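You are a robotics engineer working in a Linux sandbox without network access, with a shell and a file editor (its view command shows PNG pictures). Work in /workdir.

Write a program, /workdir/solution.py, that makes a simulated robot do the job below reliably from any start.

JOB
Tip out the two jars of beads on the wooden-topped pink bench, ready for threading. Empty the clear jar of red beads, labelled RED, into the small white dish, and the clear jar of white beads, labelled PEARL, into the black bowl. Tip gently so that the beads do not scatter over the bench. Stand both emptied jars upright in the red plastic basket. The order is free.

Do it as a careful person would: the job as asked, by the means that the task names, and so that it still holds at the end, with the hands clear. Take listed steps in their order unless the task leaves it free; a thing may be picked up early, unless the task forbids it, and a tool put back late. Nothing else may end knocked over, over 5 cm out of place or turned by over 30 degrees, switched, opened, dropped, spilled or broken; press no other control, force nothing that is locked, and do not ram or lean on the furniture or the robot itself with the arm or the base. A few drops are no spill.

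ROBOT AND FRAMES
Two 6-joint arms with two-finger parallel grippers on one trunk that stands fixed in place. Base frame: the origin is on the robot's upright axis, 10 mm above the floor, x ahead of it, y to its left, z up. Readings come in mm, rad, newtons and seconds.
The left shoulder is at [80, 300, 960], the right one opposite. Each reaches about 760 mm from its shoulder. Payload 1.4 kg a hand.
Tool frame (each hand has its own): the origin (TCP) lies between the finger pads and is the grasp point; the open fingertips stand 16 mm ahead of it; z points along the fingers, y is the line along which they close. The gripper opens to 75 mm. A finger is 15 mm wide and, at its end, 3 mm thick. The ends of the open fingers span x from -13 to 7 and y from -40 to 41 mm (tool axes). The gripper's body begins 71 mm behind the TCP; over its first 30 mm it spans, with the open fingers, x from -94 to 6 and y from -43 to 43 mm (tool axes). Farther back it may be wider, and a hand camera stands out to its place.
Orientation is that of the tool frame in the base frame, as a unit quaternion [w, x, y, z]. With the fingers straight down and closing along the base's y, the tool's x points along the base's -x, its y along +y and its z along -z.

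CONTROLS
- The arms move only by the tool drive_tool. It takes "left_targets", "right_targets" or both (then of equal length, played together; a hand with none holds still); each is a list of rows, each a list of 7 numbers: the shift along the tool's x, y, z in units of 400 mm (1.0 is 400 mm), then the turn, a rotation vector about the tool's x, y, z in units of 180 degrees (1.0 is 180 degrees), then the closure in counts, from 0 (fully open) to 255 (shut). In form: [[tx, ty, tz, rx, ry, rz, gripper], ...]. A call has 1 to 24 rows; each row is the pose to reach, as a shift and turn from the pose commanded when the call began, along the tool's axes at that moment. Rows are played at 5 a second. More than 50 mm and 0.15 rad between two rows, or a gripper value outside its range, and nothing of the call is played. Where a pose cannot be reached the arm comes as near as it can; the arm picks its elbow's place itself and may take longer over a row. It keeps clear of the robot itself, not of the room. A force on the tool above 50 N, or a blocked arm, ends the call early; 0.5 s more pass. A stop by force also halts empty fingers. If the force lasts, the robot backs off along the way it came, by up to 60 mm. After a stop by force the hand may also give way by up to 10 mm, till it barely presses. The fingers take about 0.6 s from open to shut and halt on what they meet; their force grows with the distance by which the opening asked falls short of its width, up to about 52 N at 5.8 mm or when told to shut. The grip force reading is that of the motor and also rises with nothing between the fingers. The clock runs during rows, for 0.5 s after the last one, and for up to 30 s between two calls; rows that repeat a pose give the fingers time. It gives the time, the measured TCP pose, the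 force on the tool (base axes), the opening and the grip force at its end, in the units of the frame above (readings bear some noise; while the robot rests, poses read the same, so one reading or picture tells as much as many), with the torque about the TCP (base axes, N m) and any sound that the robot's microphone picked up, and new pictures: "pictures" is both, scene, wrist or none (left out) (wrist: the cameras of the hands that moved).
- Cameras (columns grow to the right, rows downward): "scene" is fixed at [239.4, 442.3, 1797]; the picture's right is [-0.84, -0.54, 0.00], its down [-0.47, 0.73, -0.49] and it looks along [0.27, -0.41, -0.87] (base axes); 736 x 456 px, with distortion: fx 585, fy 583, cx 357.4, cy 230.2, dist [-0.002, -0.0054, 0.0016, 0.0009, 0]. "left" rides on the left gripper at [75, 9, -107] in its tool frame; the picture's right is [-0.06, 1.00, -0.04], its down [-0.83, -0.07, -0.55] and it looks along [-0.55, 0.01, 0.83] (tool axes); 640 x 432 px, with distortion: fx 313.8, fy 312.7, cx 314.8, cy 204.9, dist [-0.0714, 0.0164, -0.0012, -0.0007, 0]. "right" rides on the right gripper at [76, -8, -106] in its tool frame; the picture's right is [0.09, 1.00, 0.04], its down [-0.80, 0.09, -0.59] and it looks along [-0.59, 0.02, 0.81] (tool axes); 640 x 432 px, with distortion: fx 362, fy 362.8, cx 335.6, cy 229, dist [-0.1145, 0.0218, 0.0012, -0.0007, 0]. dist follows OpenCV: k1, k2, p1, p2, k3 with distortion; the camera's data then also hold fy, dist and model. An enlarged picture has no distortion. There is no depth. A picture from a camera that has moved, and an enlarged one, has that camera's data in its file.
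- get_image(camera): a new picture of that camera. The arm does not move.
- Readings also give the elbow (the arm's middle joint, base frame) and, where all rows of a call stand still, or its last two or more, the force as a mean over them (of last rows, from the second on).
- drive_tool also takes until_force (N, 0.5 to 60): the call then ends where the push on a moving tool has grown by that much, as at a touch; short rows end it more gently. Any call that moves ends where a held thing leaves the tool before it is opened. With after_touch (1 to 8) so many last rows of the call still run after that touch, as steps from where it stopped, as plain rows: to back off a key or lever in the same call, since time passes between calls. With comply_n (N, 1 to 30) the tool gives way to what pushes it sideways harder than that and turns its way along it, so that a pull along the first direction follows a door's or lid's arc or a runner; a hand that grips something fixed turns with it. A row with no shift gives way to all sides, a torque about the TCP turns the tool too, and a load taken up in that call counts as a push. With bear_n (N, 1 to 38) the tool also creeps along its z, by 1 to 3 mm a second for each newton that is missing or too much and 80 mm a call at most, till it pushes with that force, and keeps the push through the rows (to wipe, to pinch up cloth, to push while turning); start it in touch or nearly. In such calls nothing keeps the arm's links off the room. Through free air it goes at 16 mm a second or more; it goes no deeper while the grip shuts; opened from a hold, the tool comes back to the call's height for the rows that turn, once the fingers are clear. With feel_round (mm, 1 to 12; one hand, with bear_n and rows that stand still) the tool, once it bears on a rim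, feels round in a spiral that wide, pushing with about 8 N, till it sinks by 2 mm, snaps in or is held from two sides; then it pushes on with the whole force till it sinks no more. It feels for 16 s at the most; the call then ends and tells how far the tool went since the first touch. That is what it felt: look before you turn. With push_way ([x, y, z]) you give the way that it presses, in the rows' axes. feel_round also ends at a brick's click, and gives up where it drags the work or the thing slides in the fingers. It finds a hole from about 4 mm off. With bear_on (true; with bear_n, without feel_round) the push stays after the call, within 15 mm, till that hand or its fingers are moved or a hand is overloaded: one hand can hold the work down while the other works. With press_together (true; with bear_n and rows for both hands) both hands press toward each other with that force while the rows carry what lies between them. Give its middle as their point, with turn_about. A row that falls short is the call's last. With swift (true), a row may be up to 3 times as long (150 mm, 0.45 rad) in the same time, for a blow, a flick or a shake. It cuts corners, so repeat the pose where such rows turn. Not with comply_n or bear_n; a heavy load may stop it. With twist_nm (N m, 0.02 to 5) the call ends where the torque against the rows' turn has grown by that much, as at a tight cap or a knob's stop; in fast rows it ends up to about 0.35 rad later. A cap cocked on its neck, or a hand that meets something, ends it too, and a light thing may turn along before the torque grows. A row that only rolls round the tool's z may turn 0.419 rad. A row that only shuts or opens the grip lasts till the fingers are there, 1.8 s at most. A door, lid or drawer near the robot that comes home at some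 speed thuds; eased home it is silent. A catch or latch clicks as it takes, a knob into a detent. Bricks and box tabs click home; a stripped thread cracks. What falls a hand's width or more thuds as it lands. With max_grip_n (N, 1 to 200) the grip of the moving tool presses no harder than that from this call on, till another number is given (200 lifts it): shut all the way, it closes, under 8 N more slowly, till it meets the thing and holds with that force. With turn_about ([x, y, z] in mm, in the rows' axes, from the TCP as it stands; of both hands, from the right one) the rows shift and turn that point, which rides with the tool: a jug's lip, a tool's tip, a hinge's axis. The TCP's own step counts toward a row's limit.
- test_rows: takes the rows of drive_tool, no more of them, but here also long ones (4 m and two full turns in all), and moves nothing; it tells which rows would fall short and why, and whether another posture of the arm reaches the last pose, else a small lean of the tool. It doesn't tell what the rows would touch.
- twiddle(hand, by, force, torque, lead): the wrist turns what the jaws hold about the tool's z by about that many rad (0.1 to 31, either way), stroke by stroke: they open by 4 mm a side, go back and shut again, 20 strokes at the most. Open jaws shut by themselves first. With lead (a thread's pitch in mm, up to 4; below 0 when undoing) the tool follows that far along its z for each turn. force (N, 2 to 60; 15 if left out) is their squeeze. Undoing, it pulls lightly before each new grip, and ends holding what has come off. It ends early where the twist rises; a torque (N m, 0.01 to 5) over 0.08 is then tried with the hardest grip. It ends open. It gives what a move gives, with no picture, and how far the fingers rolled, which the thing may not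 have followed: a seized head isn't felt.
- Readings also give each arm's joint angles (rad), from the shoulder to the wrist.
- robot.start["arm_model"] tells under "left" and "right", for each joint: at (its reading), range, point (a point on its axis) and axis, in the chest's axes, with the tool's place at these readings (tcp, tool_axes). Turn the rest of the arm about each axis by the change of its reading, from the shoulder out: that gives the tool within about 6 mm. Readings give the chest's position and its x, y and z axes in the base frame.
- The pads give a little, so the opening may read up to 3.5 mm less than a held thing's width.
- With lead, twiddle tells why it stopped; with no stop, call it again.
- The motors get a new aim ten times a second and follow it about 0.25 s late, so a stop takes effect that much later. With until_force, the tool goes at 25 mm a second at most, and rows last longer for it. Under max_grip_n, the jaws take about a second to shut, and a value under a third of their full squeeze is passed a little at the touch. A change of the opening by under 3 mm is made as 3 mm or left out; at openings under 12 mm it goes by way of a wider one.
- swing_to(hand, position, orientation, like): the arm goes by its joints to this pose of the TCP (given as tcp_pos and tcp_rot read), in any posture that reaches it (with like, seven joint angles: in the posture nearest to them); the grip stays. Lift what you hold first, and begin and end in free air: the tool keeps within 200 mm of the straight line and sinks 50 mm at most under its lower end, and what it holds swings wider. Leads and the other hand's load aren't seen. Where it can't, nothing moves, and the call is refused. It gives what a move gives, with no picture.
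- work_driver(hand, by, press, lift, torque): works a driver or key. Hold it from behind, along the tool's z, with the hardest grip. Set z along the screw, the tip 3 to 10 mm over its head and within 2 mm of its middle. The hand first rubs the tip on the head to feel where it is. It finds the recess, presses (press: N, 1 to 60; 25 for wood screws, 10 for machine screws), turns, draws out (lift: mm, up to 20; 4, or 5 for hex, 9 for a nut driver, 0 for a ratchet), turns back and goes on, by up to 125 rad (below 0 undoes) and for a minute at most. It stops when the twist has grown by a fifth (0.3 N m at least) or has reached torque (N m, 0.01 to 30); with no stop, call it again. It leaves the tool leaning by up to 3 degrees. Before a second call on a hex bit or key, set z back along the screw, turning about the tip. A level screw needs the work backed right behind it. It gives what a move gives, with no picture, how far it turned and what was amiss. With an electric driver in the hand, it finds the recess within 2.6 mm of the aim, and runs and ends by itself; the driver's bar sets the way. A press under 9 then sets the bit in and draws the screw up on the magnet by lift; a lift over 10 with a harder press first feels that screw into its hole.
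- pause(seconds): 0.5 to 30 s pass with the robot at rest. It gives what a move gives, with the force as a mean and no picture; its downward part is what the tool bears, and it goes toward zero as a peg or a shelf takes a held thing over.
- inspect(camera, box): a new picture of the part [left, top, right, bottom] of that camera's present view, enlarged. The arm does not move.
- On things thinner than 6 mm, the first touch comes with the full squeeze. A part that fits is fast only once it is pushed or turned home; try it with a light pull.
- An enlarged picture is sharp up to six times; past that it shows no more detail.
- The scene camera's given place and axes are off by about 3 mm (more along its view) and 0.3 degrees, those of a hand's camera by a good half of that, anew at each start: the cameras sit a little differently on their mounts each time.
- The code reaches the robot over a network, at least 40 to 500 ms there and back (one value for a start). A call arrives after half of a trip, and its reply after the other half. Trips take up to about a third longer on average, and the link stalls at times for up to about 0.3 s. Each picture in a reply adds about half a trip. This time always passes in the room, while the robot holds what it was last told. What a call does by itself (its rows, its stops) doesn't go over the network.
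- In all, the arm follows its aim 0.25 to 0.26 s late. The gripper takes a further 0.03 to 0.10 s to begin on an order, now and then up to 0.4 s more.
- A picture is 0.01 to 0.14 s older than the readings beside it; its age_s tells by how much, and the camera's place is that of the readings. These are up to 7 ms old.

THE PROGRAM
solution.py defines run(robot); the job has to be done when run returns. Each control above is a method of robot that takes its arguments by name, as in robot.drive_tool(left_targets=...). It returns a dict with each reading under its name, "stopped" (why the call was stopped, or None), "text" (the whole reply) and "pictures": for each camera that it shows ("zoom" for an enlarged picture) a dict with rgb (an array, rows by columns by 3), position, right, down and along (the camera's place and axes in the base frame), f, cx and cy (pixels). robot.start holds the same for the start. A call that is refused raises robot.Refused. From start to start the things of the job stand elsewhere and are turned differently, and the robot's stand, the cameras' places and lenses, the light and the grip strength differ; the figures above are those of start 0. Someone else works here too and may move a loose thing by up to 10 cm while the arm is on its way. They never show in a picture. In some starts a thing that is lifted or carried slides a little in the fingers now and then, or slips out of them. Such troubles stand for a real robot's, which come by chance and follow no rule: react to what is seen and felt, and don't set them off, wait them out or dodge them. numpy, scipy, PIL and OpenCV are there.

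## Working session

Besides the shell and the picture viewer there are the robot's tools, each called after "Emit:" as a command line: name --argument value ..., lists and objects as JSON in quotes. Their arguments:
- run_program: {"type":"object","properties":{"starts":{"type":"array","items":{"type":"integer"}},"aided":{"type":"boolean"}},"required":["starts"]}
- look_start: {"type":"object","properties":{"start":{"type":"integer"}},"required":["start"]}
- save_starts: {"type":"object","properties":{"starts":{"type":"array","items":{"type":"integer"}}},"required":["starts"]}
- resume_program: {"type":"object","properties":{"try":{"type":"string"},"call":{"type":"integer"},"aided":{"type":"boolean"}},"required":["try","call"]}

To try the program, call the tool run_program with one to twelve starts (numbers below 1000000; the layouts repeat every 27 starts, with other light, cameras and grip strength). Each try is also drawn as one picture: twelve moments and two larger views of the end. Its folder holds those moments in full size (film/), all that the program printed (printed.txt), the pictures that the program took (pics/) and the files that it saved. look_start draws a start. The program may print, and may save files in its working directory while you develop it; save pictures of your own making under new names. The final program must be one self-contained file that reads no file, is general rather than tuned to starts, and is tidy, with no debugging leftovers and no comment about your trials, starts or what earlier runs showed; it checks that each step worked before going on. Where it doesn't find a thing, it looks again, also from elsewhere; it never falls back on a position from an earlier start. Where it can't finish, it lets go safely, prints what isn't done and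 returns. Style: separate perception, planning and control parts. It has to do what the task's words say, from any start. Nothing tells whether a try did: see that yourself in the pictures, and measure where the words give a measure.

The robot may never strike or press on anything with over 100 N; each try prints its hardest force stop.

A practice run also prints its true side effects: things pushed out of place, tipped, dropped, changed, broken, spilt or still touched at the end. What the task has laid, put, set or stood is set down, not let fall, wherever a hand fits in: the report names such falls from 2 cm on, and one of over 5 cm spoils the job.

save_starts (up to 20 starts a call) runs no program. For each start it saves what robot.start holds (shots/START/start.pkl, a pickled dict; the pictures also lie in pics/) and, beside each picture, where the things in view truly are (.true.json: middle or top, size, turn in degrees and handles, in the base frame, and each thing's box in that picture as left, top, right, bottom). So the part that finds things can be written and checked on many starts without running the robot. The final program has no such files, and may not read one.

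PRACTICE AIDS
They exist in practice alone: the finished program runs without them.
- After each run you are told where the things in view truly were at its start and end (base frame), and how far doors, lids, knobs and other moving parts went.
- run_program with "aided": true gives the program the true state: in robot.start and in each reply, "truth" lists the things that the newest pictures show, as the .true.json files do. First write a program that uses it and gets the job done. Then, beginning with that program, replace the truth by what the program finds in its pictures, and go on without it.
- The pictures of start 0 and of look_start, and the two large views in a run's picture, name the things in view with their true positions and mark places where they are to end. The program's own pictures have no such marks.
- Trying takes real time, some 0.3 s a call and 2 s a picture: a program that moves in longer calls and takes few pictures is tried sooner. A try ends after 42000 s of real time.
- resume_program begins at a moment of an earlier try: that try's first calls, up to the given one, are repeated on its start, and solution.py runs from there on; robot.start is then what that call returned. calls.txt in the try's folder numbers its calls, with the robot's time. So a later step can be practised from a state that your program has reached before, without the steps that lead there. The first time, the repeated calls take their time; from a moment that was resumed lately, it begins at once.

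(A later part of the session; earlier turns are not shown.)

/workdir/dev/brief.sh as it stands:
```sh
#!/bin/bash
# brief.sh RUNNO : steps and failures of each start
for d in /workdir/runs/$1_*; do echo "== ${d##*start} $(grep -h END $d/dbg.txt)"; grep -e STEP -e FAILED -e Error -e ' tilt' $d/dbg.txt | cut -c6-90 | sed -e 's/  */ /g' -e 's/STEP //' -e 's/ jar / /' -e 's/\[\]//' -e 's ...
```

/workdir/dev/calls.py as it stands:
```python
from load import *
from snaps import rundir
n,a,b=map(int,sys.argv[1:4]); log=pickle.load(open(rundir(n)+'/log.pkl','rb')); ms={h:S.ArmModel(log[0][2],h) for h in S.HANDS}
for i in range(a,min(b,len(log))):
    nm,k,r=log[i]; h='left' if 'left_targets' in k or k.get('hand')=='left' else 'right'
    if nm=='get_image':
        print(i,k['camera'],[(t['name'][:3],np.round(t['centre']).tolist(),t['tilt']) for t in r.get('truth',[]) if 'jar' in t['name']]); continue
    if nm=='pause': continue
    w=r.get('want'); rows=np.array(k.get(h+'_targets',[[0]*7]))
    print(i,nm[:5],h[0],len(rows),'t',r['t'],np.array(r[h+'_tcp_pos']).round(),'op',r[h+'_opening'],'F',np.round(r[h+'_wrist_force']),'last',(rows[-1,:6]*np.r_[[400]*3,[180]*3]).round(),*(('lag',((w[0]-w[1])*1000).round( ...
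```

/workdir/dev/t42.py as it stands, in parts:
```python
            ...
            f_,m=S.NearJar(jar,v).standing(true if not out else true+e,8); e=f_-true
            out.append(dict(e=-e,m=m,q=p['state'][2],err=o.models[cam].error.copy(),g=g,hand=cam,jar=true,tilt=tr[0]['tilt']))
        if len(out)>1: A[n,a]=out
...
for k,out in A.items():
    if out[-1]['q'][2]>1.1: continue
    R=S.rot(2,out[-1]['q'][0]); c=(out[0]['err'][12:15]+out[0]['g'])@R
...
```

Emit:
run_program --starts '[176,178,179,180,182,186]' --aided true

```text
start 176: the program ran to its end; ended at 644 s after 279 calls; force stops 0; side effects: none; picture: runs/014_start176/film.png
truly, at the start (base frame, mm): red bead jar middle [701.0, 23.0, 900.0], turned 87.0 degrees; bead dish middle [390.0, 166.0, 870.0], turned 79.0 degrees; narrow red basket top [426.0, -264.0, 853.0], turned 170.0 degrees; pearl bead jar middle [794.0, 155.0, 900.0], turned 56.0 degrees; tint bowl middle [432.0, -48.0, 877.0], turned 133.0 degrees; plastic basket middle [426.0, -264.0, 879.0], turned 170.0 degrees; shampoo bottle middle [544.0, 204.0, 951.0], turned -2.0 degrees; lace roll middle [411.0, -510.0, 864.0], turned 160.0 degrees; spool winder switch middle [623.0, -272.0, 901.0], slid to -0.0 (shut 0.0, open 2.0); bead spoon middle [616.0, 153.0, 857.0], turned -147.0 degrees; thread spool winder middle [667.0, -216.0, 951.0], turned -89.0 degrees; spool winder spindle middle [698.0, -265.0, 910.0], turned to -0.0 degrees (shut 0.0, open 360.0); lace bench second upper drawer middle [496.0, -426.0, 583.0], slid to 0.0 (shut 0.0, open 340.0); empty spool middle [429.0, -650.0, 876.0], turned -179.0 degrees; lace meter zero key middle [568.0, -610.0, 912.0], slid to -0.0 (shut 0.0,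 open 2.0); broad bangle middle [159.0, 636.0, 858.0], turned -179.0 degrees
truly, at the end (base frame, mm): red bead jar middle [439.0, -192.0, 904.0], turned 62.0 degrees; bead dish middle [390.0, 166.0, 870.0], turned 79.0 degrees; narrow red basket top [426.0, -264.0, 853.0], turned 170.0 degrees; pearl bead jar middle [833.0, 145.0, 900.0], turned 60.0 degrees; tint bowl middle [432.0, -48.0, 877.0], turned 133.0 degrees; plastic basket middle [426.0, -264.0, 879.0], turned 170.0 degrees; lace roll middle [411.0, -510.0, 864.0], turned 160.0 degrees; shampoo bottle middle [544.0, 204.0, 951.0], turned -2.0 degrees; broad bangle middle [159.0, 636.0, 858.0], turned -179.0 degrees; empty spool middle [396.0, -608.0, 876.0], turned 125.0 degrees
truly, parts that move: spool winder switch slides from 0 (shut) to 2 (open) mm: -0 at the start, -0 to -0 on the way, -0 at the end; spool winder spindle turns from 0 (shut) to 360 (open) degrees: -0 at the start, -0 to -0 on the way, -0 at the end; lace bench second upper drawer slides from 0 (shut) to 340 (open) mm: 0 at the start, 0 to 0 on the way, 0 at the end; lace meter zero key slides from 0 (shut) to 2 (open) mm: -0 at the start, -0 to -0 on the way, -0 at the end; orange sequins drawer slides from 0 (shut) to 115 (open) mm: -0 at the start, -0 to -0 on the way, -0 at the end; white sequins drawer slides from 0 (shut) to 115 (open) mm: 0 at the start, 0 to 0 on the way, 0 at the end; black sequins drawer slides from 0 (shut) to 115 (open) mm: 0 at the start, 0 to 0 on the way, 0 at the end; purple sequins drawer slides from 0 (shut) to 115 (open) mm: 0 at the start, 0 to 0 on the way, 0 at the end
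Planning anew: the left arm stopped: stopped in row 4 (left hand): the held thing left the tool; the commanded pose is now the measured one.
Planning anew: the RED jar has slipped out of the fingers.
Planning anew: the left arm stopped: stopped in row 5 (left hand): the held thing left the tool; the commanded pose is now the measured one.
Planning anew: the RED jar has slipped out of the fingers.
Planning anew: the fingers missed the PEARL jar.
Planning anew: the left arm stopped: stopped in row 1 (left hand): the held thing left the tool; the commanded pose is now the measured one.
Planning anew: something on the bench has been moved.
Planning anew: there is no safe way to go on with the PEARL jar.
Planning anew: there is no safe way to go on with the PEARL jar.
Planning anew: there is no safe way to go on with the PEARL jar.
Planning anew: there is no safe way to go on with the PEARL jar.
Planning anew: there is no safe way to go on with the PEARL jar.
Giving up: too many steps have failed.
Not done: no beads have been tipped into the black bowl.
Not done: the PEARL jar does not stand empty in the basket.

start 178: the program ran to its end; ended at 436 s after 226 calls; force stops 0; side effects: none; picture: runs/014_start178/film.png
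truly, at the start (base frame, mm): red bead jar middle [774.0, -89.0, 894.0], turned 163.0 degrees; bead dish middle [396.0, 110.0, 864.0], turned -18.0 degrees; narrow red basket top [402.0, -314.0, 848.0], turned 172.0 degrees; pearl bead jar middle [728.0, 60.0, 894.0], turned 138.0 degrees; tint bowl middle [433.0, -20.0, 871.0], turned -38.0 degrees; plastic basket middle [402.0, -314.0, 874.0], turned 172.0 degrees; spool winder switch middle [567.0, -362.0, 896.0], slid to -0.0 (shut 0.0, open 2.0); thread spool winder middle [616.0, -311.0, 945.0], turned -95.0 degrees; spool winder spindle middle [642.0, -363.0, 904.0], turned to -0.0 degrees (shut 0.0, open 360.0); bead spoon middle [551.0, 75.0, 851.0], turned -148.0 degrees; lace roll middle [370.0, -597.0, 859.0], turned -138.0 degrees; empty spool middle [321.0, -674.0, 870.0], turned -157.0 degrees; lace meter zero key middle [481.0, -694.0, 906.0], slid to -0.0 (shut 0.0, open 2.0); thread spool winder cord middle [801.0, -374.0, 864.0]; perfume box middle [827.0, -231.0, 906.0], turned -108.0 degrees
truly, at the end (base frame, mm): red bead jar middle [410.0, -259.0, 898.0], turned 137.0 degrees; bead dish middle [396.0, 110.0, 864.0], turned -18.0 degrees; narrow red basket top [402.0, -314.0, 848.0], turned 172.0 degrees; pearl bead jar middle [400.0, -369.0, 898.0], turned 43.0 degrees; tint bowl middle [433.0, -20.0, 871.0], turned -38.0 degrees; plastic basket middle [402.0, -314.0, 874.0], turned 172.0 degrees; lace roll middle [370.0, -597.0, 859.0], turned -138.0 degrees; spool winder switch middle [567.0, -362.0, 896.0], slid to -0.0 (shut 0.0, open 2.0)
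truly, parts that move: spool winder switch slides from 0 (shut) to 2 (open) mm: -0 at the start, -0 to -0 on the way, -0 at the end; spool winder spindle turns from 0 (shut) to 360 (open) degrees: -0 at the start, -0 to -0 on the way, -0 at the end; lace meter zero key slides from 0 (shut) to 2 (open) mm: -0 at the start, -0 to -0 on the way, -0 at the end; blue sequins drawer slides from 0 (shut) to 115 (open) mm: 0 at the start, 0 to 0 on the way, 0 at the end; black sequins drawer slides from 0 (shut) to 115 (open) mm: 0 at the start, 0 to 0 on the way, 0 at the end; cream beads drawer slides from 0 (shut) to 115 (open) mm: -0 at the start, -0 to -0 on the way, -0 at the end; teal sequins drawer slides from 0 (shut) to 115 (open) mm: 0 at the start, 0 to 0 on the way, 0 at the end; gold sequins drawer slides from 0 (shut) to 115 (open) mm: 0 at the start, 0 to 0 on the way, 0 at the end
Planning anew: something on the bench has been moved.

start 179: the program ran to its end; ended at 310 s after 161 calls; force stops 0; side effects: none; picture: runs/014_start179/film.png
truly, at the start (base frame, mm): red bead jar middle [606.0, 32.0, 896.0], turned 106.0 degrees; bead dish middle [432.0, 94.0, 866.0], turned 63.0 degrees; narrow red basket top [414.0, -318.0, 850.0], turned -165.0 degrees; pearl bead jar middle [753.0, -51.0, 896.0], turned -84.0 degrees; tint bowl middle [429.0, -43.0, 874.0], turned 158.0 degrees; plastic basket middle [414.0, -318.0, 876.0], turned -165.0 degrees; spool winder switch middle [598.0, -348.0, 898.0], slid to -0.0 (shut 0.0, open 2.0); lace roll middle [399.0, -536.0, 861.0], turned -165.0 degrees; bead spoon middle [590.0, 126.0, 853.0], turned 151.0 degrees; thread spool winder middle [649.0, -298.0, 947.0], turned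 -96.0 degrees; spool winder spindle middle [673.0, -351.0, 906.0], turned to -0.0 degrees (shut 0.0, open 360.0); lace bench second upper drawer middle [453.0, -485.0, 580.0], slid to 0.0 (shut 0.0, open 340.0); lace meter zero key middle [502.0, -676.0, 908.0], slid to -0.0 (shut 0.0, open 2.0); thread spool winder cord middle [832.0, -366.0, 866.0]
truly, at the end (base frame, mm): red bead jar middle [395.0, -247.0, 900.0], turned 121.0 degrees; bead dish middle [432.0, 94.0, 866.0], turned 63.0 degrees; narrow red basket top [415.0, -318.0, 850.0], turned -164.0 degrees; pearl bead jar middle [407.0, -392.0, 900.0], turned -139.0 degrees; tint bowl middle [429.0, -43.0, 874.0], turned 158.0 degrees; plastic basket middle [415.0, -318.0, 876.0], turned -164.0 degrees; lace roll middle [399.0, -536.0, 861.0], turned -165.0 degrees; spool winder switch middle [598.0, -348.0, 898.0], slid to -0.0 (shut 0.0, open 2.0); empty spool middle [364.0, -649.0, 873.0], turned 174.0 degrees
truly, parts that move: spool winder switch slides from 0 (shut) to 2 (open) mm: -0 at the start, -0 to -0 on the way, -0 at the end; spool winder spindle turns from 0 (shut) to 360 (open) degrees: -0 at the start, -0 to -0 on the way, -0 at the end; lace bench second upper drawer slides from 0 (shut) to 340 (open) mm: 0 at the start, 0 to 0 on the way, 0 at the end; lace meter zero key slides from 0 (shut) to 2 (open) mm: -0 at the start, -0 to -0 on the way, -0 at the end; white sequins drawer slides from 0 (shut) to 115 (open) mm: 0 at the start, 0 to 0 on the way, 0 at the end; black sequins drawer slides from 0 (shut) to 115 (open) mm: 0 at the start, 0 to 0 on the way, 0 at the end; orange sequins drawer slides from 0 (shut) to 115 (open) mm: 0 at the start, 0 to 0 on the way, 0 at the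 end; rose sequins drawer slides from 0 (shut) to 115 (open) mm: 0 at the start, 0 to 0 on the way, 0 at the end
Planning anew: the PEARL jar is not seen upright where it was put.

start 180: the program ran to its end; ended at 303 s after 154 calls; force stops 0; side effects: none; picture: runs/014_start180/film.png
truly, at the start (base frame, mm): red bead jar middle [752.0, 126.0, 900.0], turned 156.0 degrees; bead dish middle [386.0, 118.0, 870.0], turned 141.0 degrees; narrow red basket top [412.0, -237.0, 854.0], turned 171.0 degrees; pearl bead jar middle [577.0, -58.0, 900.0], turned -28.0 degrees; tint bowl middle [420.0, -24.0, 877.0], turned -110.0 degrees; plastic basket middle [412.0, -237.0, 880.0], turned 171.0 degrees; spool winder switch middle [575.0, -313.0, 902.0], slid to -0.0 (shut 0.0, open 2.0); bead spoon middle [535.0, 153.0, 857.0], turned 171.0 degrees; lace roll middle [364.0, -485.0, 864.0], turned 134.0 degrees; thread spool winder middle [624.0, -263.0, 951.0], turned -95.0 degrees; spool winder spindle middle [650.0, -315.0, 910.0], turned to -0.0 degrees (shut 0.0, open 360.0); empty spool middle [305.0, -603.0, 877.0], turned -143.0 degrees; lace bench second upper drawer middle [432.0, -453.0, 584.0], slid to 0.0 (shut 0.0, open 340.0); empty spool middle [342.0, -669.0, 877.0], turned 175.0 degrees; thread spool winder cord middle [809.0, -327.0, 870.0]; bulb box middle [755.0, -92.0, 907.0], turned 76.0 degrees
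truly, at the end (base frame, mm): red bead jar middle [379.0, -248.0, 904.0], turned 110.0 degrees; bead dish middle [386.0, 118.0, 870.0], turned 141.0 degrees; narrow red basket top [412.0, -237.0, 854.0], turned 171.0 degrees; pearl bead jar middle [393.0, -160.0, 904.0], turned -27.0 degrees; tint bowl middle [420.0, -24.0, 877.0], turned -110.0 degrees; plastic basket middle [412.0, -237.0, 880.0], turned 171.0 degrees; lace roll middle [364.0, -485.0, 864.0], turned 134.0 degrees; empty spool middle [305.0, -603.0, 877.0], turned -143.0 degrees; bead spoon middle [535.0, 153.0, 857.0], turned 171.0 degrees; spool winder switch middle [575.0, -313.0, 902.0], slid to -0.0 (shut 0.0, open 2.0)
truly, parts that move: spool winder switch slides from 0 (shut) to 2 (open) mm: -0 at the start, -0 to -0 on the way, -0 at the end; spool winder spindle turns from 0 (shut) to 360 (open) degrees: -0 at the start, -0 to -0 on the way, -0 at the end; lace bench second upper drawer slides from 0 (shut) to 340 (open) mm: 0 at the start, 0 to 0 on the way, 0 at the end; orange sequins drawer slides from 0 (shut) to 115 (open) mm: 0 at the start, 0 to 0 on the way, 0 at the end; black sequins drawer slides from 0 (shut) to 115 (open) mm: 0 at the start, 0 to 0 on the way, 0 at the end; gold sequins drawer slides from 0 (shut) to 115 (open) mm: 0 at the start, 0 to 0 on the way, 0 at the end; blue sequins drawer slides from 0 (shut) to 115 (open) mm: 0 at the start, 0 to 0 on the way, 0 at the end; teal sequins drawer slides from 0 (shut) to 115 (open) mm: 0 at the start, 0 to 0 on the way, 0 at the end
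Planning anew: the PEARL jar is not seen upright where it was put.

start 182: the program ran to its end; ended at 710 s after 361 calls; force stops 0; side effects: none; picture: runs/014_start182/film.png
truly, at the start (base frame, mm): red bead jar middle [779.0, -39.0, 894.0], turned 97.0 degrees; bead dish middle [418.0, 103.0, 864.0], turned 127.0 degrees; narrow red basket top [433.0, -211.0, 848.0], turned 170.0 degrees; pearl bead jar middle [723.0, 144.0, 894.0], turned 142.0 degrees; tint bowl middle [556.0, 32.0, 872.0], turned -110.0 degrees; plastic basket middle [433.0, -211.0, 874.0], turned 170.0 degrees; spool winder switch middle [593.0, -278.0, 896.0], slid to -0.0 (shut 0.0, open 2.0); bead spoon middle [582.0, 147.0, 851.0], turned -149.0 degrees; thread spool winder middle [642.0, -227.0, 945.0], turned -94.0 degrees; spool winder spindle middle [668.0, -279.0, 905.0], turned to -0.0 degrees (shut 0.0, open 360.0); lace bench second upper drawer middle [452.0, -420.0, 578.0], slid to 0.0 (shut 0.0, open 340.0); lace meter zero key middle [507.0, -609.0, 906.0], slid to -0.0 (shut 0.0, open 2.0); empty spool middle [365.0, -637.0, 870.0], turned 176.0 degrees; thread spool winder cord middle [827.0, -288.0, 864.0]
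truly, at the end (base frame, mm): red bead jar middle [779.0, -39.0, 894.0], turned 97.0 degrees; bead dish middle [418.0, 103.0, 864.0], turned 127.0 degrees; narrow red basket top [433.0, -211.0, 848.0], turned 170.0 degrees; pearl bead jar middle [558.0, 47.0, 919.0], turned 90.0 degrees; tint bowl middle [558.0, 29.0, 872.0], turned -113.0 degrees; plastic basket middle [433.0, -211.0, 874.0], turned 170.0 degrees; lace roll middle [384.0, -498.0, 859.0], turned -161.0 degrees; empty spool middle [323.0, -607.0, 870.0], turned 148.0 degrees; empty spool middle [365.0, -637.0, 870.0], turned 176.0 degrees; spool winder switch middle [593.0, -278.0, 896.0], slid to -0.0 (shut 0.0, open 2.0)
truly, parts that move: spool winder switch slides from 0 (shut) to 2 (open) mm: -0 at the start, -0 to -0 on the way, -0 at the end; spool winder spindle turns from 0 (shut) to 360 (open) degrees: -0 at the start, -0 to -0 on the way, -0 at the end; lace bench second upper drawer slides from 0 (shut) to 340 (open) mm: 0 at the start, 0 to 0 on the way, 0 at the end; lace meter zero key slides from 0 (shut) to 2 (open) mm: -0 at the start, -0 to -0 on the way, -0 at the end; gold sequins drawer slides from 0 (shut) to 115 (open) mm: 0 at the start, 0 to 0 on the way, 0 at the end; teal sequins drawer slides from 0 (shut) to 115 (open) mm: 0 at the start, 0 to 0 on the way, 0 at the end; silver sequins drawer slides from 0 (shut) to 115 (open) mm: 0 at the start, 0 to 0 on the way, 0 at the end; black sequins drawer slides from 0 (shut) to 115 (open) mm: 0 at the start, 0 to 0 on the way, 0 at the end
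Planning anew: the left arm stopped: stopped in row 6 (left hand): the held thing left the tool; the commanded pose is now the measured one.
Planning anew: the PEARL jar has slipped out of the fingers.
Giving up: too many steps have failed.
Not done: no beads have been tipped into the white dish.
Not done: the RED jar does not stand empty in the basket.
Not done: no beads have been tipped into the black bowl.
Not done: the PEARL jar does not stand empty in the basket.

start 186: the program ran to its end; ended at 820 s after 346 calls; force stops 0; side effects: delivery item tipped; delivery item was pushed out of place; picture: runs/014_start186/film.png
truly, at the start (base frame, mm): red bead jar middle [773.0, 5.0, 904.0], turned 134.0 degrees; bead dish middle [429.0, 148.0, 874.0], turned 170.0 degrees; narrow red basket top [427.0, -297.0, 858.0], turned -179.0 degrees; pearl bead jar middle [724.0, -128.0, 904.0], turned -111.0 degrees; tint bowl middle [467.0, -11.0, 882.0], turned 49.0 degrees; plastic basket middle [427.0, -297.0, 884.0], turned -179.0 degrees; spool winder switch middle [583.0, -334.0, 906.0], slid to -0.0 (shut 0.0, open 2.0); lace roll middle [377.0, -523.0, 868.0], turned 167.0 degrees; thread spool winder middle [633.0, -284.0, 955.0], turned -96.0 degrees; bead spoon middle [620.0, 136.0, 861.0], turned 169.0 degrees; spool winder spindle middle [658.0, -337.0, 915.0], turned to -0.0 degrees (shut 0.0, open 360.0); empty spool middle [352.0, -638.0, 880.0], turned 174.0 degrees; lace bench second upper drawer middle [439.0, -473.0, 588.0], slid to 0.0 (shut 0.0, open 340.0); perfume box middle [625.0, 14.0, 917.0], turned 91.0 degrees; lace meter zero key middle [490.0, -664.0, 916.0], slid to -0.0 (shut 0.0, open 2.0); empty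 spool middle [347.0, -688.0, 880.0], turned 174.0 degrees
truly, at the end (base frame, mm): red bead jar middle [804.0, 13.0, 904.0], turned 72.0 degrees; bead dish middle [429.0, 148.0, 874.0], turned 170.0 degrees; narrow red basket top [427.0, -297.0, 858.0], turned -179.0 degrees; pearl bead jar middle [437.0, -350.0, 908.0], turned -135.0 degrees; tint bowl middle [467.0, -11.0, 882.0], turned 49.0 degrees; plastic basket middle [427.0, -297.0, 884.0], turned -179.0 degrees; lace roll middle [377.0, -523.0, 868.0], turned 167.0 degrees; spool winder switch middle [583.0, -334.0, 906.0], slid to -0.0 (shut 0.0, open 2.0); empty spool middle [352.0, -638.0, 880.0], turned 174.0 degrees
truly, parts that move: spool winder switch slides from 0 (shut) to 2 (open) mm: -0 at the start, -0 to -0 on the way, -0 at the end; spool winder spindle turns from 0 (shut) to 360 (open) degrees: -0 at the start, -0 to -0 on the way, -0 at the end; lace bench second upper drawer slides from 0 (shut) to 340 (open) mm: 0 at the start, 0 to 0 on the way, 0 at the end; lace meter zero key slides from 0 (shut) to 2 (open) mm: -0 at the start, -0 to -0 on the way, -0 at the end; black sequins drawer slides from 0 (shut) to 115 (open) mm: 0 at the start, 0 to 0 on the way, 0 at the end; blue sequins drawer slides from 0 (shut) to 115 (open) mm: -0 at the start, -0 to -0 on the way, -0 at the end; white sequins drawer slides from 0 (shut) to 115 (open) mm: 0 at the start, 0 to 0 on the way, 0 at the end; gold sequins drawer slides from 0 (shut) to 115 (open) mm: 0 at the start, 0 to 0 on the way, 0 at the end
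Planning anew: something on the bench has been moved.
Planning anew: the fingers missed the RED jar.
Planning anew: the fingers missed the RED jar.
Planning anew: the left arm stopped: stopped in row 3 (left hand): the held thing left the tool; the commanded pose is now the measured one.
Planning anew: the RED jar has slipped out of the fingers.
Planning anew: the fingers missed the RED jar.
Planning anew: the fingers missed the RED jar.
Planning anew: the fingers missed the RED jar.
Planning anew: there is no safe way to go on with the RED jar.
Planning anew: there is no safe way to go on with the RED jar.
Planning anew: there is no safe way to go on with the RED jar.
Planning anew: there is no safe way to go on with the RED jar.
Giving up: too many steps have failed.
Not done: no beads have been tipped into the white dish.
Not done: the RED jar does not stand empty in the basket.
```

```bash
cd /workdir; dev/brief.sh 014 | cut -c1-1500
```

```text
== 176 1221 END MB 654 cpu 145
39 RED pick l 0.41 p20 h88 s0 r692 y9|54 RED pour l 0.35 p18 h87 s1 [ 60. -18.]|FAILED the left arm stopped: stopped in row 4 (left hand): the held thing left the to|FAILED the RED has slipped out of the fingers|70 RED pick l 0.41 p20 h88 s0 r683 y9|85 RED pour l 0.42 p20 h88 s-2 [ 60. -18.]|FAILED the left arm stopped: stopped in row 5 (left hand): the held thing left the to|FAILED the RED has slipped out of the fingers|101 RED pick l 0.41 p20 h88 s0 r681 y9|116 RED pour l 0.36 p19 h87 s1 [ 60. -18.]| tilt 125|133 RED stow l 0.23 p20 h86 s1 r616 y12|151 PEARL pick l 1.90 p15 h92 s29 r742 y-27|FAILED the fingers missed the PEARL jar|180 PEARL pick l 2.95 p12 h92 s29 r761 y21|FAILED the left arm stopped: stopped in row 1 (left hand): the held thing left the to|196 PEARL pick l 2.98 p9 h92 s29 r762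 y21|FAILED something on the bench has been moved|213 PEARL pick l 44.50 p9 h92 s34 r782 y12|FAILED there is no safe way to go on with the PEARL jar|227 PEARL pick l 44.50 p9 h92 s34 r782 y12|FAILED there is no safe way to go on with the PEARL jar|239 PEARL pick l 44.50 p9 h92 s34 r782 y12|FAILED there is no safe way to go on with the PEARL jar|253 PEARL pick l 44.50 p9 h92 s34 r782 y12|FAILED there is no safe way to go on with the PEARL jar|265 PEARL pick l 44.50 p9 h92 s34 r782 y12|FAILED there is no safe way to go on with the PEARL jar|
== 178  936 END MB 654 cpu 85
38 PEARL pick l 0.62 p20 h88 s0 r705 y-6|54 PEARL pour l 0.59 p19 h89 s-0 [228. 18.]| tilt 125|74 PEARL set down l 0.37 p19 h88 s-0 r640 y-12|93 PEARL pick r 0.04 p35 h88 s0 r659 y9|FAILED something on the bench has been moved|110 PEARL pick r 0.04 p35 h88 s0 r659 y9|124 PEARL stow r 0.03 p34 h88 s2 r339 y-36|141 RED pick r 0.61 p21 h92 s18 r741 y0|157 RED set down r 0.56 p20 h94 s16 r672 y0|172 RED pick l 0.23 p20 h88 s0 r711 y-9|188 RED pour l 0.18 p19 h88 s0 [228. 18.]| tilt 125|205 RED stow l 0.02 p20 h89 s-1 r654 y-12|
== 179  673 END MB 651 cpu 54
38 PEARL pick r 0.38 p20 h88 s0 r735 y0|53 PEARL pour r 0.27 p18 h89 s0 [132. -18.]| tilt 124|73 PEARL stow r 0.07 p19 h90 s-0 r360 y-24|FAILED the PEARL is not seen upright where it was put|104 RED pick l 0.48 p25 h78 s0 r604 y-48|119 RED pour l 0.42 p24 h78 s0 [ 48. -18.]| tilt 123|139 RED stow l 0.03 p25 h79 s-1 r637 y0|
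== 180  642 END MB 658 cpu 62
37 RED pick l 0.44 p25 h78 s0 r716 y0|52 RED pour l 0.39 p23 h78 s-0 [228. 18.]| tilt 125|70 RED stow l 0.23 p24 h78 s-1 r637 y0|86 PEARL pick l 0.61 p20 h78 s0 r632 y-21|101 PEARL pour l 0.39 p19 h77 s2 [228. 18.]| tilt 124|120 PEARL stow l 0.27 p20 h79 s-1 r568 y0|FAILED the PEARL is not seen upright where it was put|
== 182 1330 END MB 720 cpu 73
40 PEARL pick l 1.08 p20 h88 s0 r671 y0|57 PEARL pour l 1.11 p19 h89 s-1 [252. 36.]| tilt 124|76 PEARL stow l 0.08 p20 h88 s-1 r651 y24|FAILED the left arm stopped: stopped in row 6 (left hand): the held thing left the to|FAILED the PEARL has slipped out of the fingers|
== 186 1419 END MB 681 cpu 108
38 PEARL pick r 0.50 p20 h88 s0 r664 y-21|54 PEARL pour r 0.22 p18 h89 s4 [120. -18.]| tilt 124|72 PEARL stow r 0.03 p22 h88 s1 r351 y-24|FAILED something on the bench has been moved|78 PEARL stow r 0.03 p26 h87 s4 r351 y-24|91 RED pick r 7.01 p9 h92 s34 r753 y18|FAILED the fingers missed the RED jar|126 RED pick r 6.96 p9 h92 s34 r756 y18|FAILED the fingers missed the RED jar|155 RED pick l 7.71 p9 h92 s29 r761 y-24|FAILED the left arm stopped: stopped in row 3 (left hand): the held thing left the to|FAILED the RED has slipped out of the fingers|188 RED pick l 11.72 p12 h92 s24 r769 y-6|FAILED the fingers missed the RED jar|225 RED pick r 7.98 p9 h92 s34 r769 y3|FAILED the fingers missed the RED jar|258 RED pick l 7.95 p9 h92 s34 r781 y-12|FAILED the fingers missed the RED jar|291 RED pick l inf p15 h68 s0 r791 y-72|FAILED there is no safe way to go on with the RED jar|304 RED pick l inf p15 h68 s0 r791 y-72|FAILED there is no safe way to go on with the RED jar|318 RED pick l inf p15 h68 s0 r791 y-72|FAILED there is no safe way to go on with the RED jar|332 RED pick l inf p15 h68 s0 r791 y-72|FAILED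 there is no safe way to go on with the RED jar|
```

View /workdir/runs/014_start182/film.png

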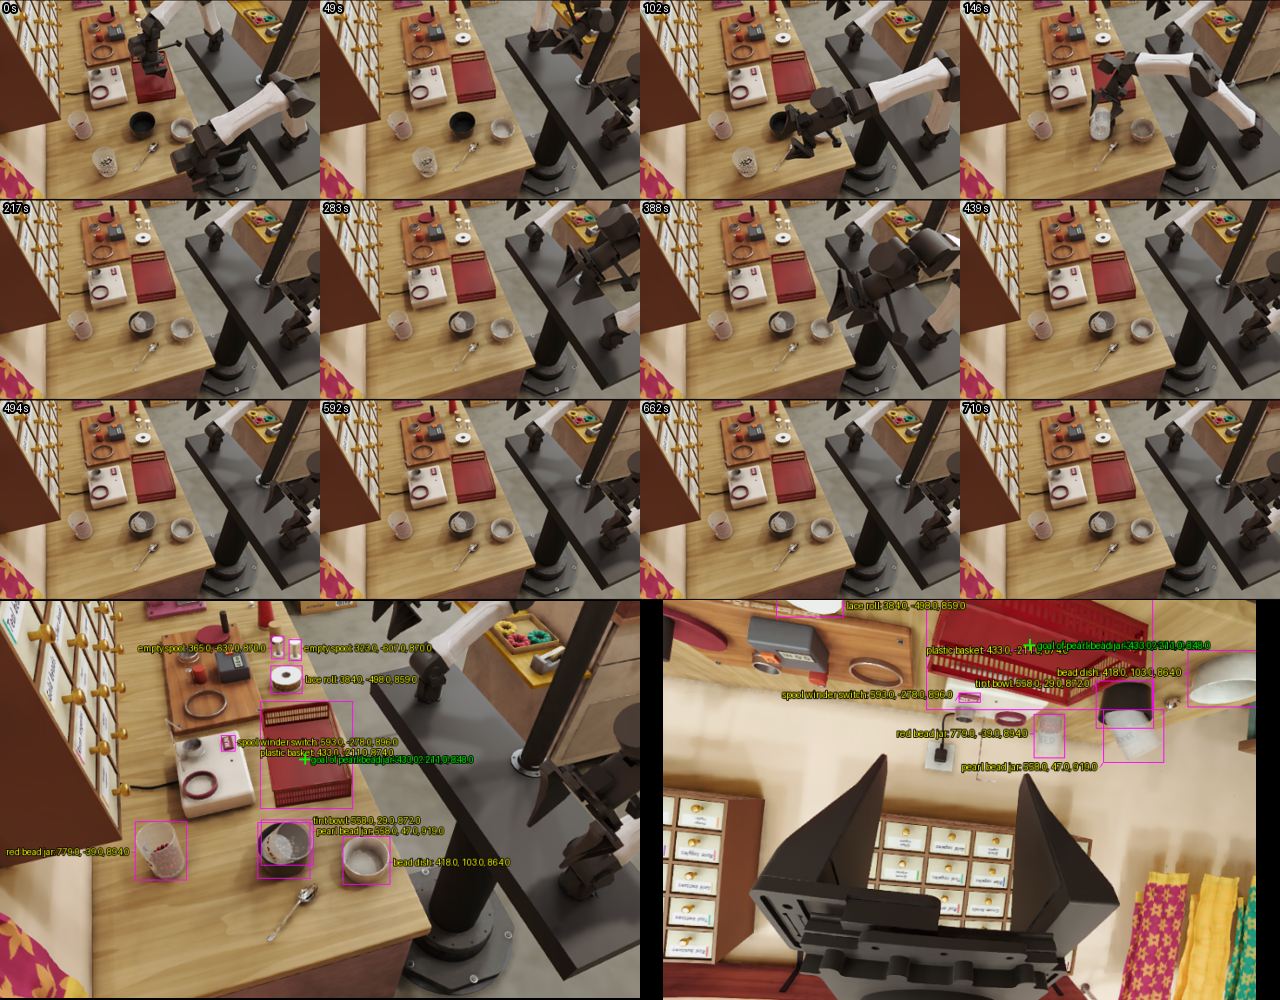

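View /workdir/runs/014_start176/film.png

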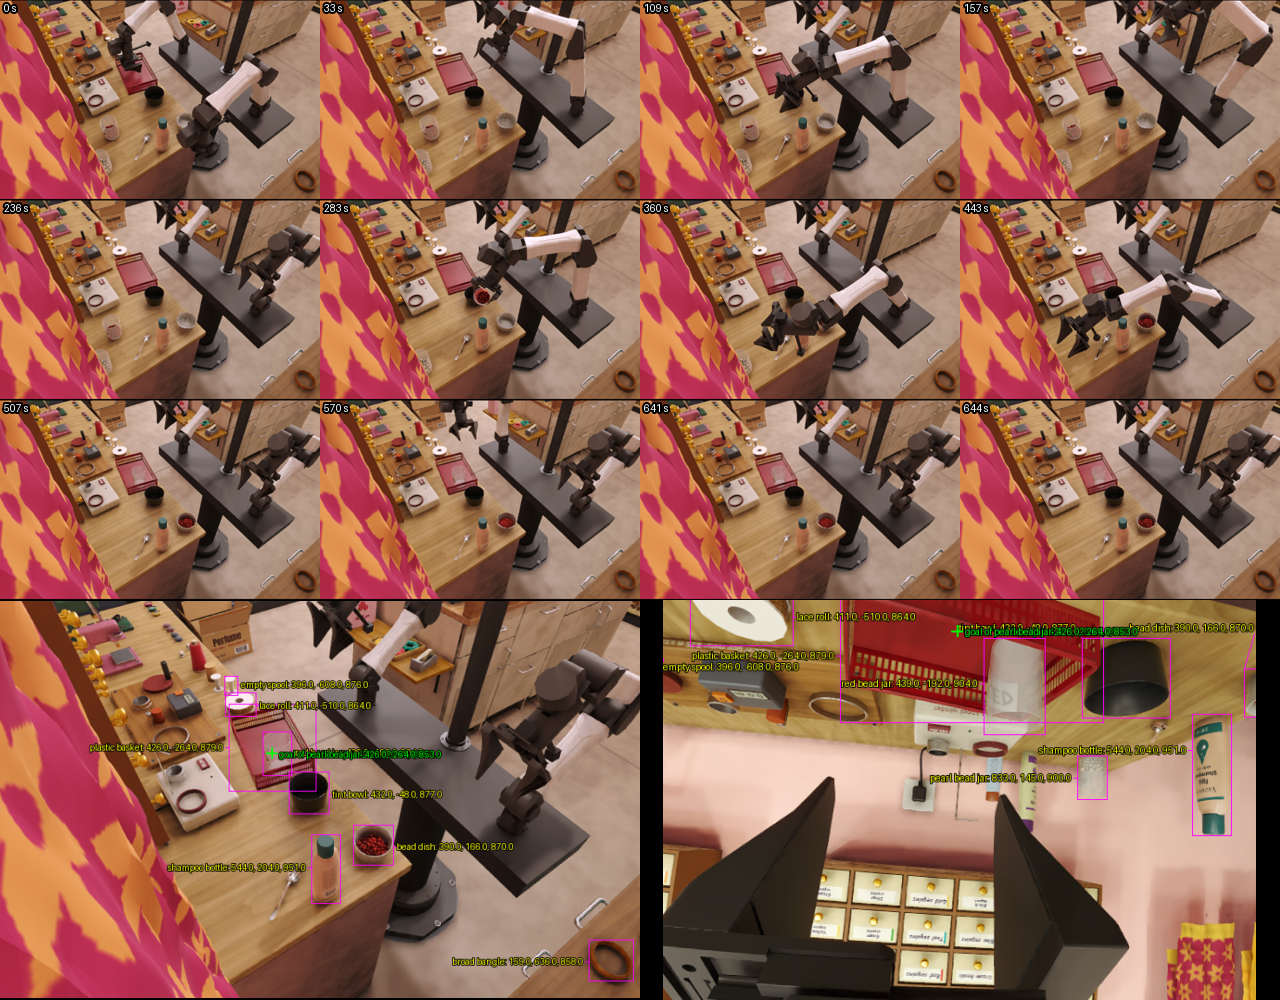

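```bash
cd /workdir && grep -h -e ' at ' runs/01[134]*/dbg.txt | cut -c9- | awk '{gsub(/[\[\]]/," "); if ($5<-5) printf "%.0f,%.0f,%.0f s%d g%s | ", $2,$3,$4,-$5,$9}'; echo; sed -n '/STEP 151/,/STEP 213/p' runs/014_start176/dbg.txt | grep -v route | cut -c1-100; python3 dev/calls.py 176 160 167 | cut -c1-150;  python3 dev/calls.py 176 189 197 | cut -c1-150
```

```text
-23,0,93 s24 g67.1 | -17,-3,91 s18 g69.4 | -18,-1,93 s18 g69.6 | -17,-0,92 s18 g67.6 | -25,-1,84 s24 g65.5 | -23,-3,92 s24 g64.8 | -21,-0,91 s24 g68.2 | -27,1,82 s24 g0.0 | -17,0,97 s18 g67.0 | -18,1,92 s18 g69.5 | -30,-1,90 s29 g0.0 | -15,2,94 s18 g70.0 | -40,7,105 s34 g0.0 | -42,2,90 s34 g0.0 | -32,0,92 s29 g64.0 | -19,8,103 s24 g0.0 | -44,-3,91 s34 g0.0 | -34,-0,94 s34 g0.0 | 
 673 STEP 151 PEARL jar pick l 1.90 p15 h92 s29 r742 y-27 @793,155
 695   snap 22 154
 695   left? PEARL jar 0.32 0.33 [1.17 3.04]
 703   snap 23 158
 703   servo [-1.68  0.21 -4.49] 0.33
 708   servo [ 0.7  -0.65  0.25] 0.32
 713   servo [ 0.77 -0.1   0.18] 0.31
 716   snap 24 163
 726   at [-30.21  -1.08  89.67] [-29.   0.  92.] grip 0.0
 731 FAILED the fingers missed the PEARL jar
 771   snap 25 179
 771   again PEARL jar 0.53 [ 16.67 -11.19]
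 771   new clutter 0
 777 STEP 180 PEARL jar pick l 2.95 p12 h92 s29 r761 y21 @811,143
 793   snap 26 183
 793   left? PEARL jar 0.2 0.21 [-4.21 -1.29]
 800   snap 27 186
 800   servo [-1.34 -0.63 -4.83] 0.28
 804   servo [ 0.85 -0.2   0.66] 0.27
 809   servo [ 1.06 -0.12  0.07] 0.26
 811   snap 28 191
 815 STOP t: 429.8
left_tcp_pos: [777.4, 134.7, 952.3]
left_tcp_rot: [0.643, -0.065, 0.761, 0.054]
left_wrist_force: [3.3, -0.5, 0.6]
left_mean force: [-4.61, 0.65, 0.65]
left_wrist_torque: [-0.02, 0.06, 0.01]
left_opening: 40.8
left_grasp_force: 0.0
left_joint angles: [0.328, 1.244, 0.0, 0.597, -0.079, 2.061, 0.091]
left_elbow: [316.0, 213.2, 1045.0]
right_tcp_pos: [217.7, -296.2, 1097.7]
right_tcp_rot: [0.413, -0.029, 0.91, 0.002]
right_wrist_force: [0.1, -0.2, -0.1]
right_mean force: [0.11, -0.36, 0.14]
right_wrist_torque: [0.0, 0.03, 0.03]
right_opening: 75.0
right_grasp_force: 0.0
right_joint angles: [0.023, -0.894, 0.0, 1.998, 1.187, 1.56, -0.037]
right_elbow: [-125.9, -304.0, 1124.9]
left joints allow a turn about the tool's z of: [0.524, -1.92]
chest position: [0.0, -0.1, 960.0]
chest axes: [[1.0, 0.0, 0.0], [0.0, 1.0, 0.0], [0.0, 0.0, 1.0]]
stopped in row 1 (left hand): the held thing left the tool; the commanded pose is now the measured o
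 828 FAILED the left arm stopped: stopped in row 1 (left hand): the held thing left the tool; the co
 833 STEP 196 PEARL jar pick l 2.98 p9 h92 s29 r762 y21 @811,142
 846   snap 29 198
 849 FAILED something on the bench has been moved
 894   snap 30 212
 895   again PEARL jar 0.38 [17.2  2.8]
 895   new clutter 0
 902 STEP 213 PEARL jar pick l 44.50 p9 h92 s34 r782 y12 @832,144
160 left [('red', [439.0, -192.0, 904.0], 0), ('pea', [794.0, 155.0, 900.0], 0)]
161 drive l 5 t 369.7 [767. 169. 950.] op 75.0 F [-13.   2.   0.] last [ 7. -2. 17.  0.  0. -0.] lag [  1.  11. -23.   9.   4.  -1.] trim [ 1.  1. -5.
162 left [('red', [439.0, -192.0, 904.0], 0), ('pea', [794.0, 155.0, 900.0], 0)]
163 left [('red', [439.0, -192.0, 904.0], 0), ('pea', [794.0, 155.0, 900.0], 0)]
164 drive l 7 t 376.4 [768. 168. 949.] op 0.0 F [-6.  0.  1.] last [-0. -0.  0.  0.  0.  0.] 
165 drive l 4 t 378.8 [768. 169. 948.] op 75.0 F [-2.  0. -1.] last [-0. -0.  0.  0.  0.  0.] 
166 drive l 6 t 380.7 [748. 187. 959.] op 75.0 F [10. -1. -1.] last [-22.   7. -36.  -0.  -1.   1.] lag [ 0. -1. -1. -5. -1. -1.] trim [ 1.  1. -6. -1
189 drive l 5 t 426.8 [777. 135. 954.] op 75.0 F [-11.   4.  -0.] last [ 8.  1. 16. -0.  0. -0.] lag [ 1. -3.  6. -3.  0.  2.] trim [ 1. -0. -3.  2. -
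190 left [('red', [439.0, -192.0, 904.0], 0), ('pea', [812.0, 143.0, 900.0], 0)]
191 left [('red', [439.0, -192.0, 904.0], 0), ('pea', [812.0, 143.0, 900.0], 0)]
192 drive l 7 t 429.8 [777. 135. 952.] op 40.8 F [ 3. -0.  1.] last [-0.  0. -0.  0.  0.  0.] stopped in row 1 (left hand): the held thing left the to
193 swing l 1 t 430.9 [777. 135. 949.] op 19.8 F [-6.  1. -1.] last [0 0 0 0 0 0] 
194 drive l 4 t 433.3 [777. 134. 948.] op 75.0 F [ 5. -3.  1.] last [ 0. -0. -0.  0.  0.  0.] 
195 drive l 6 t 435.2 [752. 129. 957.] op 75.0 F [ 3. -1. -0.] last [-14.  -4. -31.   0.  -0.  -0.] lag [ -2.  -1. -14.  10.  -3.  -3.] trim [-1. -2. 
196 drive l 3 t 442.2 [750. 130. 970.] op 75.0 F [11. -4. -1.] last [-11.   1.  -3.   0.  -4.   0.] lag [ -0.   5. -11.   5.   3.   4.] trim [-1.  0. 
```

```bash
cd /workdir && sed -i "s/err=o.models\[cam\].error.copy(),/err=np.r_[o.models[cam].error[:12],o.models[cam].shift],/; s/    if out\[-1\]\['q'\]\[2\]>1.1: continue/    if out[-1]['q'][2]>1.0 or not any(a.endswith('t%d'%k[0]) for a in sys.argv): continue/" dev/t42.py && python3 dev/t42.py runs/014*; sed -n '/STEP 91/,/STEP 225/p' runs/014_start186/dbg.txt | grep -e servo -e ' at ' -e STEP| cut -c6-70 | tr '\n' '|' | sed 's/  */ /g'
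```

```text
176 l c [ 8  2 -1] g [ 2 -1 -1] q5 0.6 0.66:1,1,4 0.60:0,2,4 0.46:-1,2,4 0.46:-1,2,4
176 l c [ 7  4 -1] g [ 2  0 -1] q5 -0.5 0.68:1,2,5 0.58:-1,2,4 0.37:-2,2,4 0.37:-1,2,4
176 l c [ 7  4 -1] g [ 2  0 -1] q5 -0.5 0.75:2,3,4 0.75:3,3,4
178 l c [ 4 -2  3] g [ 1  2 -1] q5 0.1 1.14:-1,-1,4 0.97:-1,-2,4 0.71:0,-2,4 0.71:0,-2,4
178 r c [3 0 2] g [ 1  1 -1] q5 -0.2 1.06:0,0,3 0.92:0,0,5 0.66:0,-1,5 0.66:0,-1,5
178 r c [3 0 2] g [ 1  1 -1] q5 -0.0 0.83:-2,-1,6 0.69:-1,-2,7 0.42:-1,0,7 0.42:-1,0,7
178 l c [ 4 -1  3] g [ 0  2 -1] q5 0.2 1.09:-1,-1,3 0.90:-1,-1,4 0.62:-1,-1,4 0.62:-1,-1,4
179 r c [2 1 7] g [2 4 2] q5 -0.0 0.93:0,-1,6 0.74:0,-1,6 0.29:1,-2,7 0.29:1,-2,7
180 l c [-3 -1  3] g [1 2 0] q5 -0.0 0.96:1,-1,4 0.78:5,0,5 0.39:2,-1,5 0.39:2,-1,5
186 r c [20 -1  4] g [-2  2  1] q5 -0.5 0.85:-6,5,4 0.79:-7,5,3 0.71:-9,4,2 0.62:-11,4,2 0.64:-11,5,3
186 r c [20 -1  4] g [-2  2  1] q5 -0.4 0.84:-8,3,0 0.75:-10,8,0 0.66:-12,10,-1 0.63:-13,12,-2 0.63:-13,11,-2
186 l c [4 4 6] g [-3  1  1] q5 0.5 0.67:0,1,3 0.55:-2,1,4 0.39:-2,1,4 0.39:-2,1,4
186 l c [3 4 6] g [-3  0  1] q5 0.1 0.77:0,1,6 0.63:-1,1,6 0.38:-1,1,7 0.38:0,6,8
186 r c [20 -3  4] g [-2  2  1] q5 -0.0 0.83:-4,7,0 0.77:-6,8,1 0.69:-8,9,-1 0.62:-10,14,-1 0.63:-10,14,-3
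186 l c [3 4 6] g [-3  1  1] q5 0.2 0.67:-1,1,3 0.54:-2,1,4 0.37:-1,1,5 0.37:-1,1,5
STEP 91 RED jar pick r 7.01 p9 h92 s34 r753 y18 @773,4| servo [ 9.03 -3.1 -3.68] 0.2| servo [ 1.18 -0.07 0.58] 0.2| servo [ 0.73 0.94 -0.01] 0.17| servo [2.9 0.65 0.6 ] 0.17| at [-39.98 7.16 105.19] [-34. 0. 92.] grip 0.0|STEP 126 RED jar pick r 6.96 p9 h92 s34 r756 y18 @775,7| servo [ 9.97 -0.85 -0.32] 0.21| servo [ 3.38 -3.72 0.63] 0.2| servo [ 2.56 -1.64 0.88] 0.19| servo [ 1.61 -1.08 0.52] 0.18| at [-42.06 2.44 89.77] [-34. 0. 92.] grip 0.0|STEP 155 RED jar pick l 7.71 p9 h92 s29 r761 y-24 @771,14| servo [ 2.41 1.02 -3.52] 0.24| servo [ 1.58 -0.4 -0.72] 0.25| servo [ 0.08 -0.33 -0.15] 0.24| at [-32.36 0.35 92.03] [-29. 0. 92.] grip 64.0|STEP 188 RED jar pick l 11.72 p12 h92 s24 r769 y-6 @779,10| servo [ 0.71 0.93 -5.71] 0.23| servo [ 0.97 -0.21 0.03] 0.21| servo [ 0.3 -0.23 -0.99] 0.19| at [-18.75 8.02 103.18] [-24. 0. 92.] grip 0.0|STEP 225 RED jar pick r 7.98 p9 h92 s34 r769 y3 @789,5|
```

```bash
cd /workdir && grep -n "origin" parts/*.py | cut -c1-170
```

```text
parts/a_model.py:223:    def origin(self):
parts/a_model.py:236:        knuckle = tools[..., :3, 3] - axes @ self.tool - self.origin
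parts/a_model.py:274:        offset = points - self.origin
parts/c1_world.py:61:        corners = [thing.foot for thing in things] + [model.origin for model in models]
parts/c1_world.py:188:    postures[:, 0] += bearing(middle - model.origin)
parts/c1_world.py:210:    places = model.origin + reaches[:, None] * level(headings) + heights[:, None] * UP
parts/c2_plan.py:57:        headings = bearing(feet - model.origin)[:, None] + np.arange(-72, 73, step) * DEG
parts/e_job.py:72:        self.workers = [model for model in self.models if norm((self.survey.middle - model.origin)[:2]) < 800]
parts/e_job.py:124:            views += self.lookout_views(min(self.workers, key=lambda model: norm(spot - model.origin)), spot, 4)
parts/e_job.py:151:        outward = rot(2, bearing(start[:3, 3] - arm.model.origin))
```

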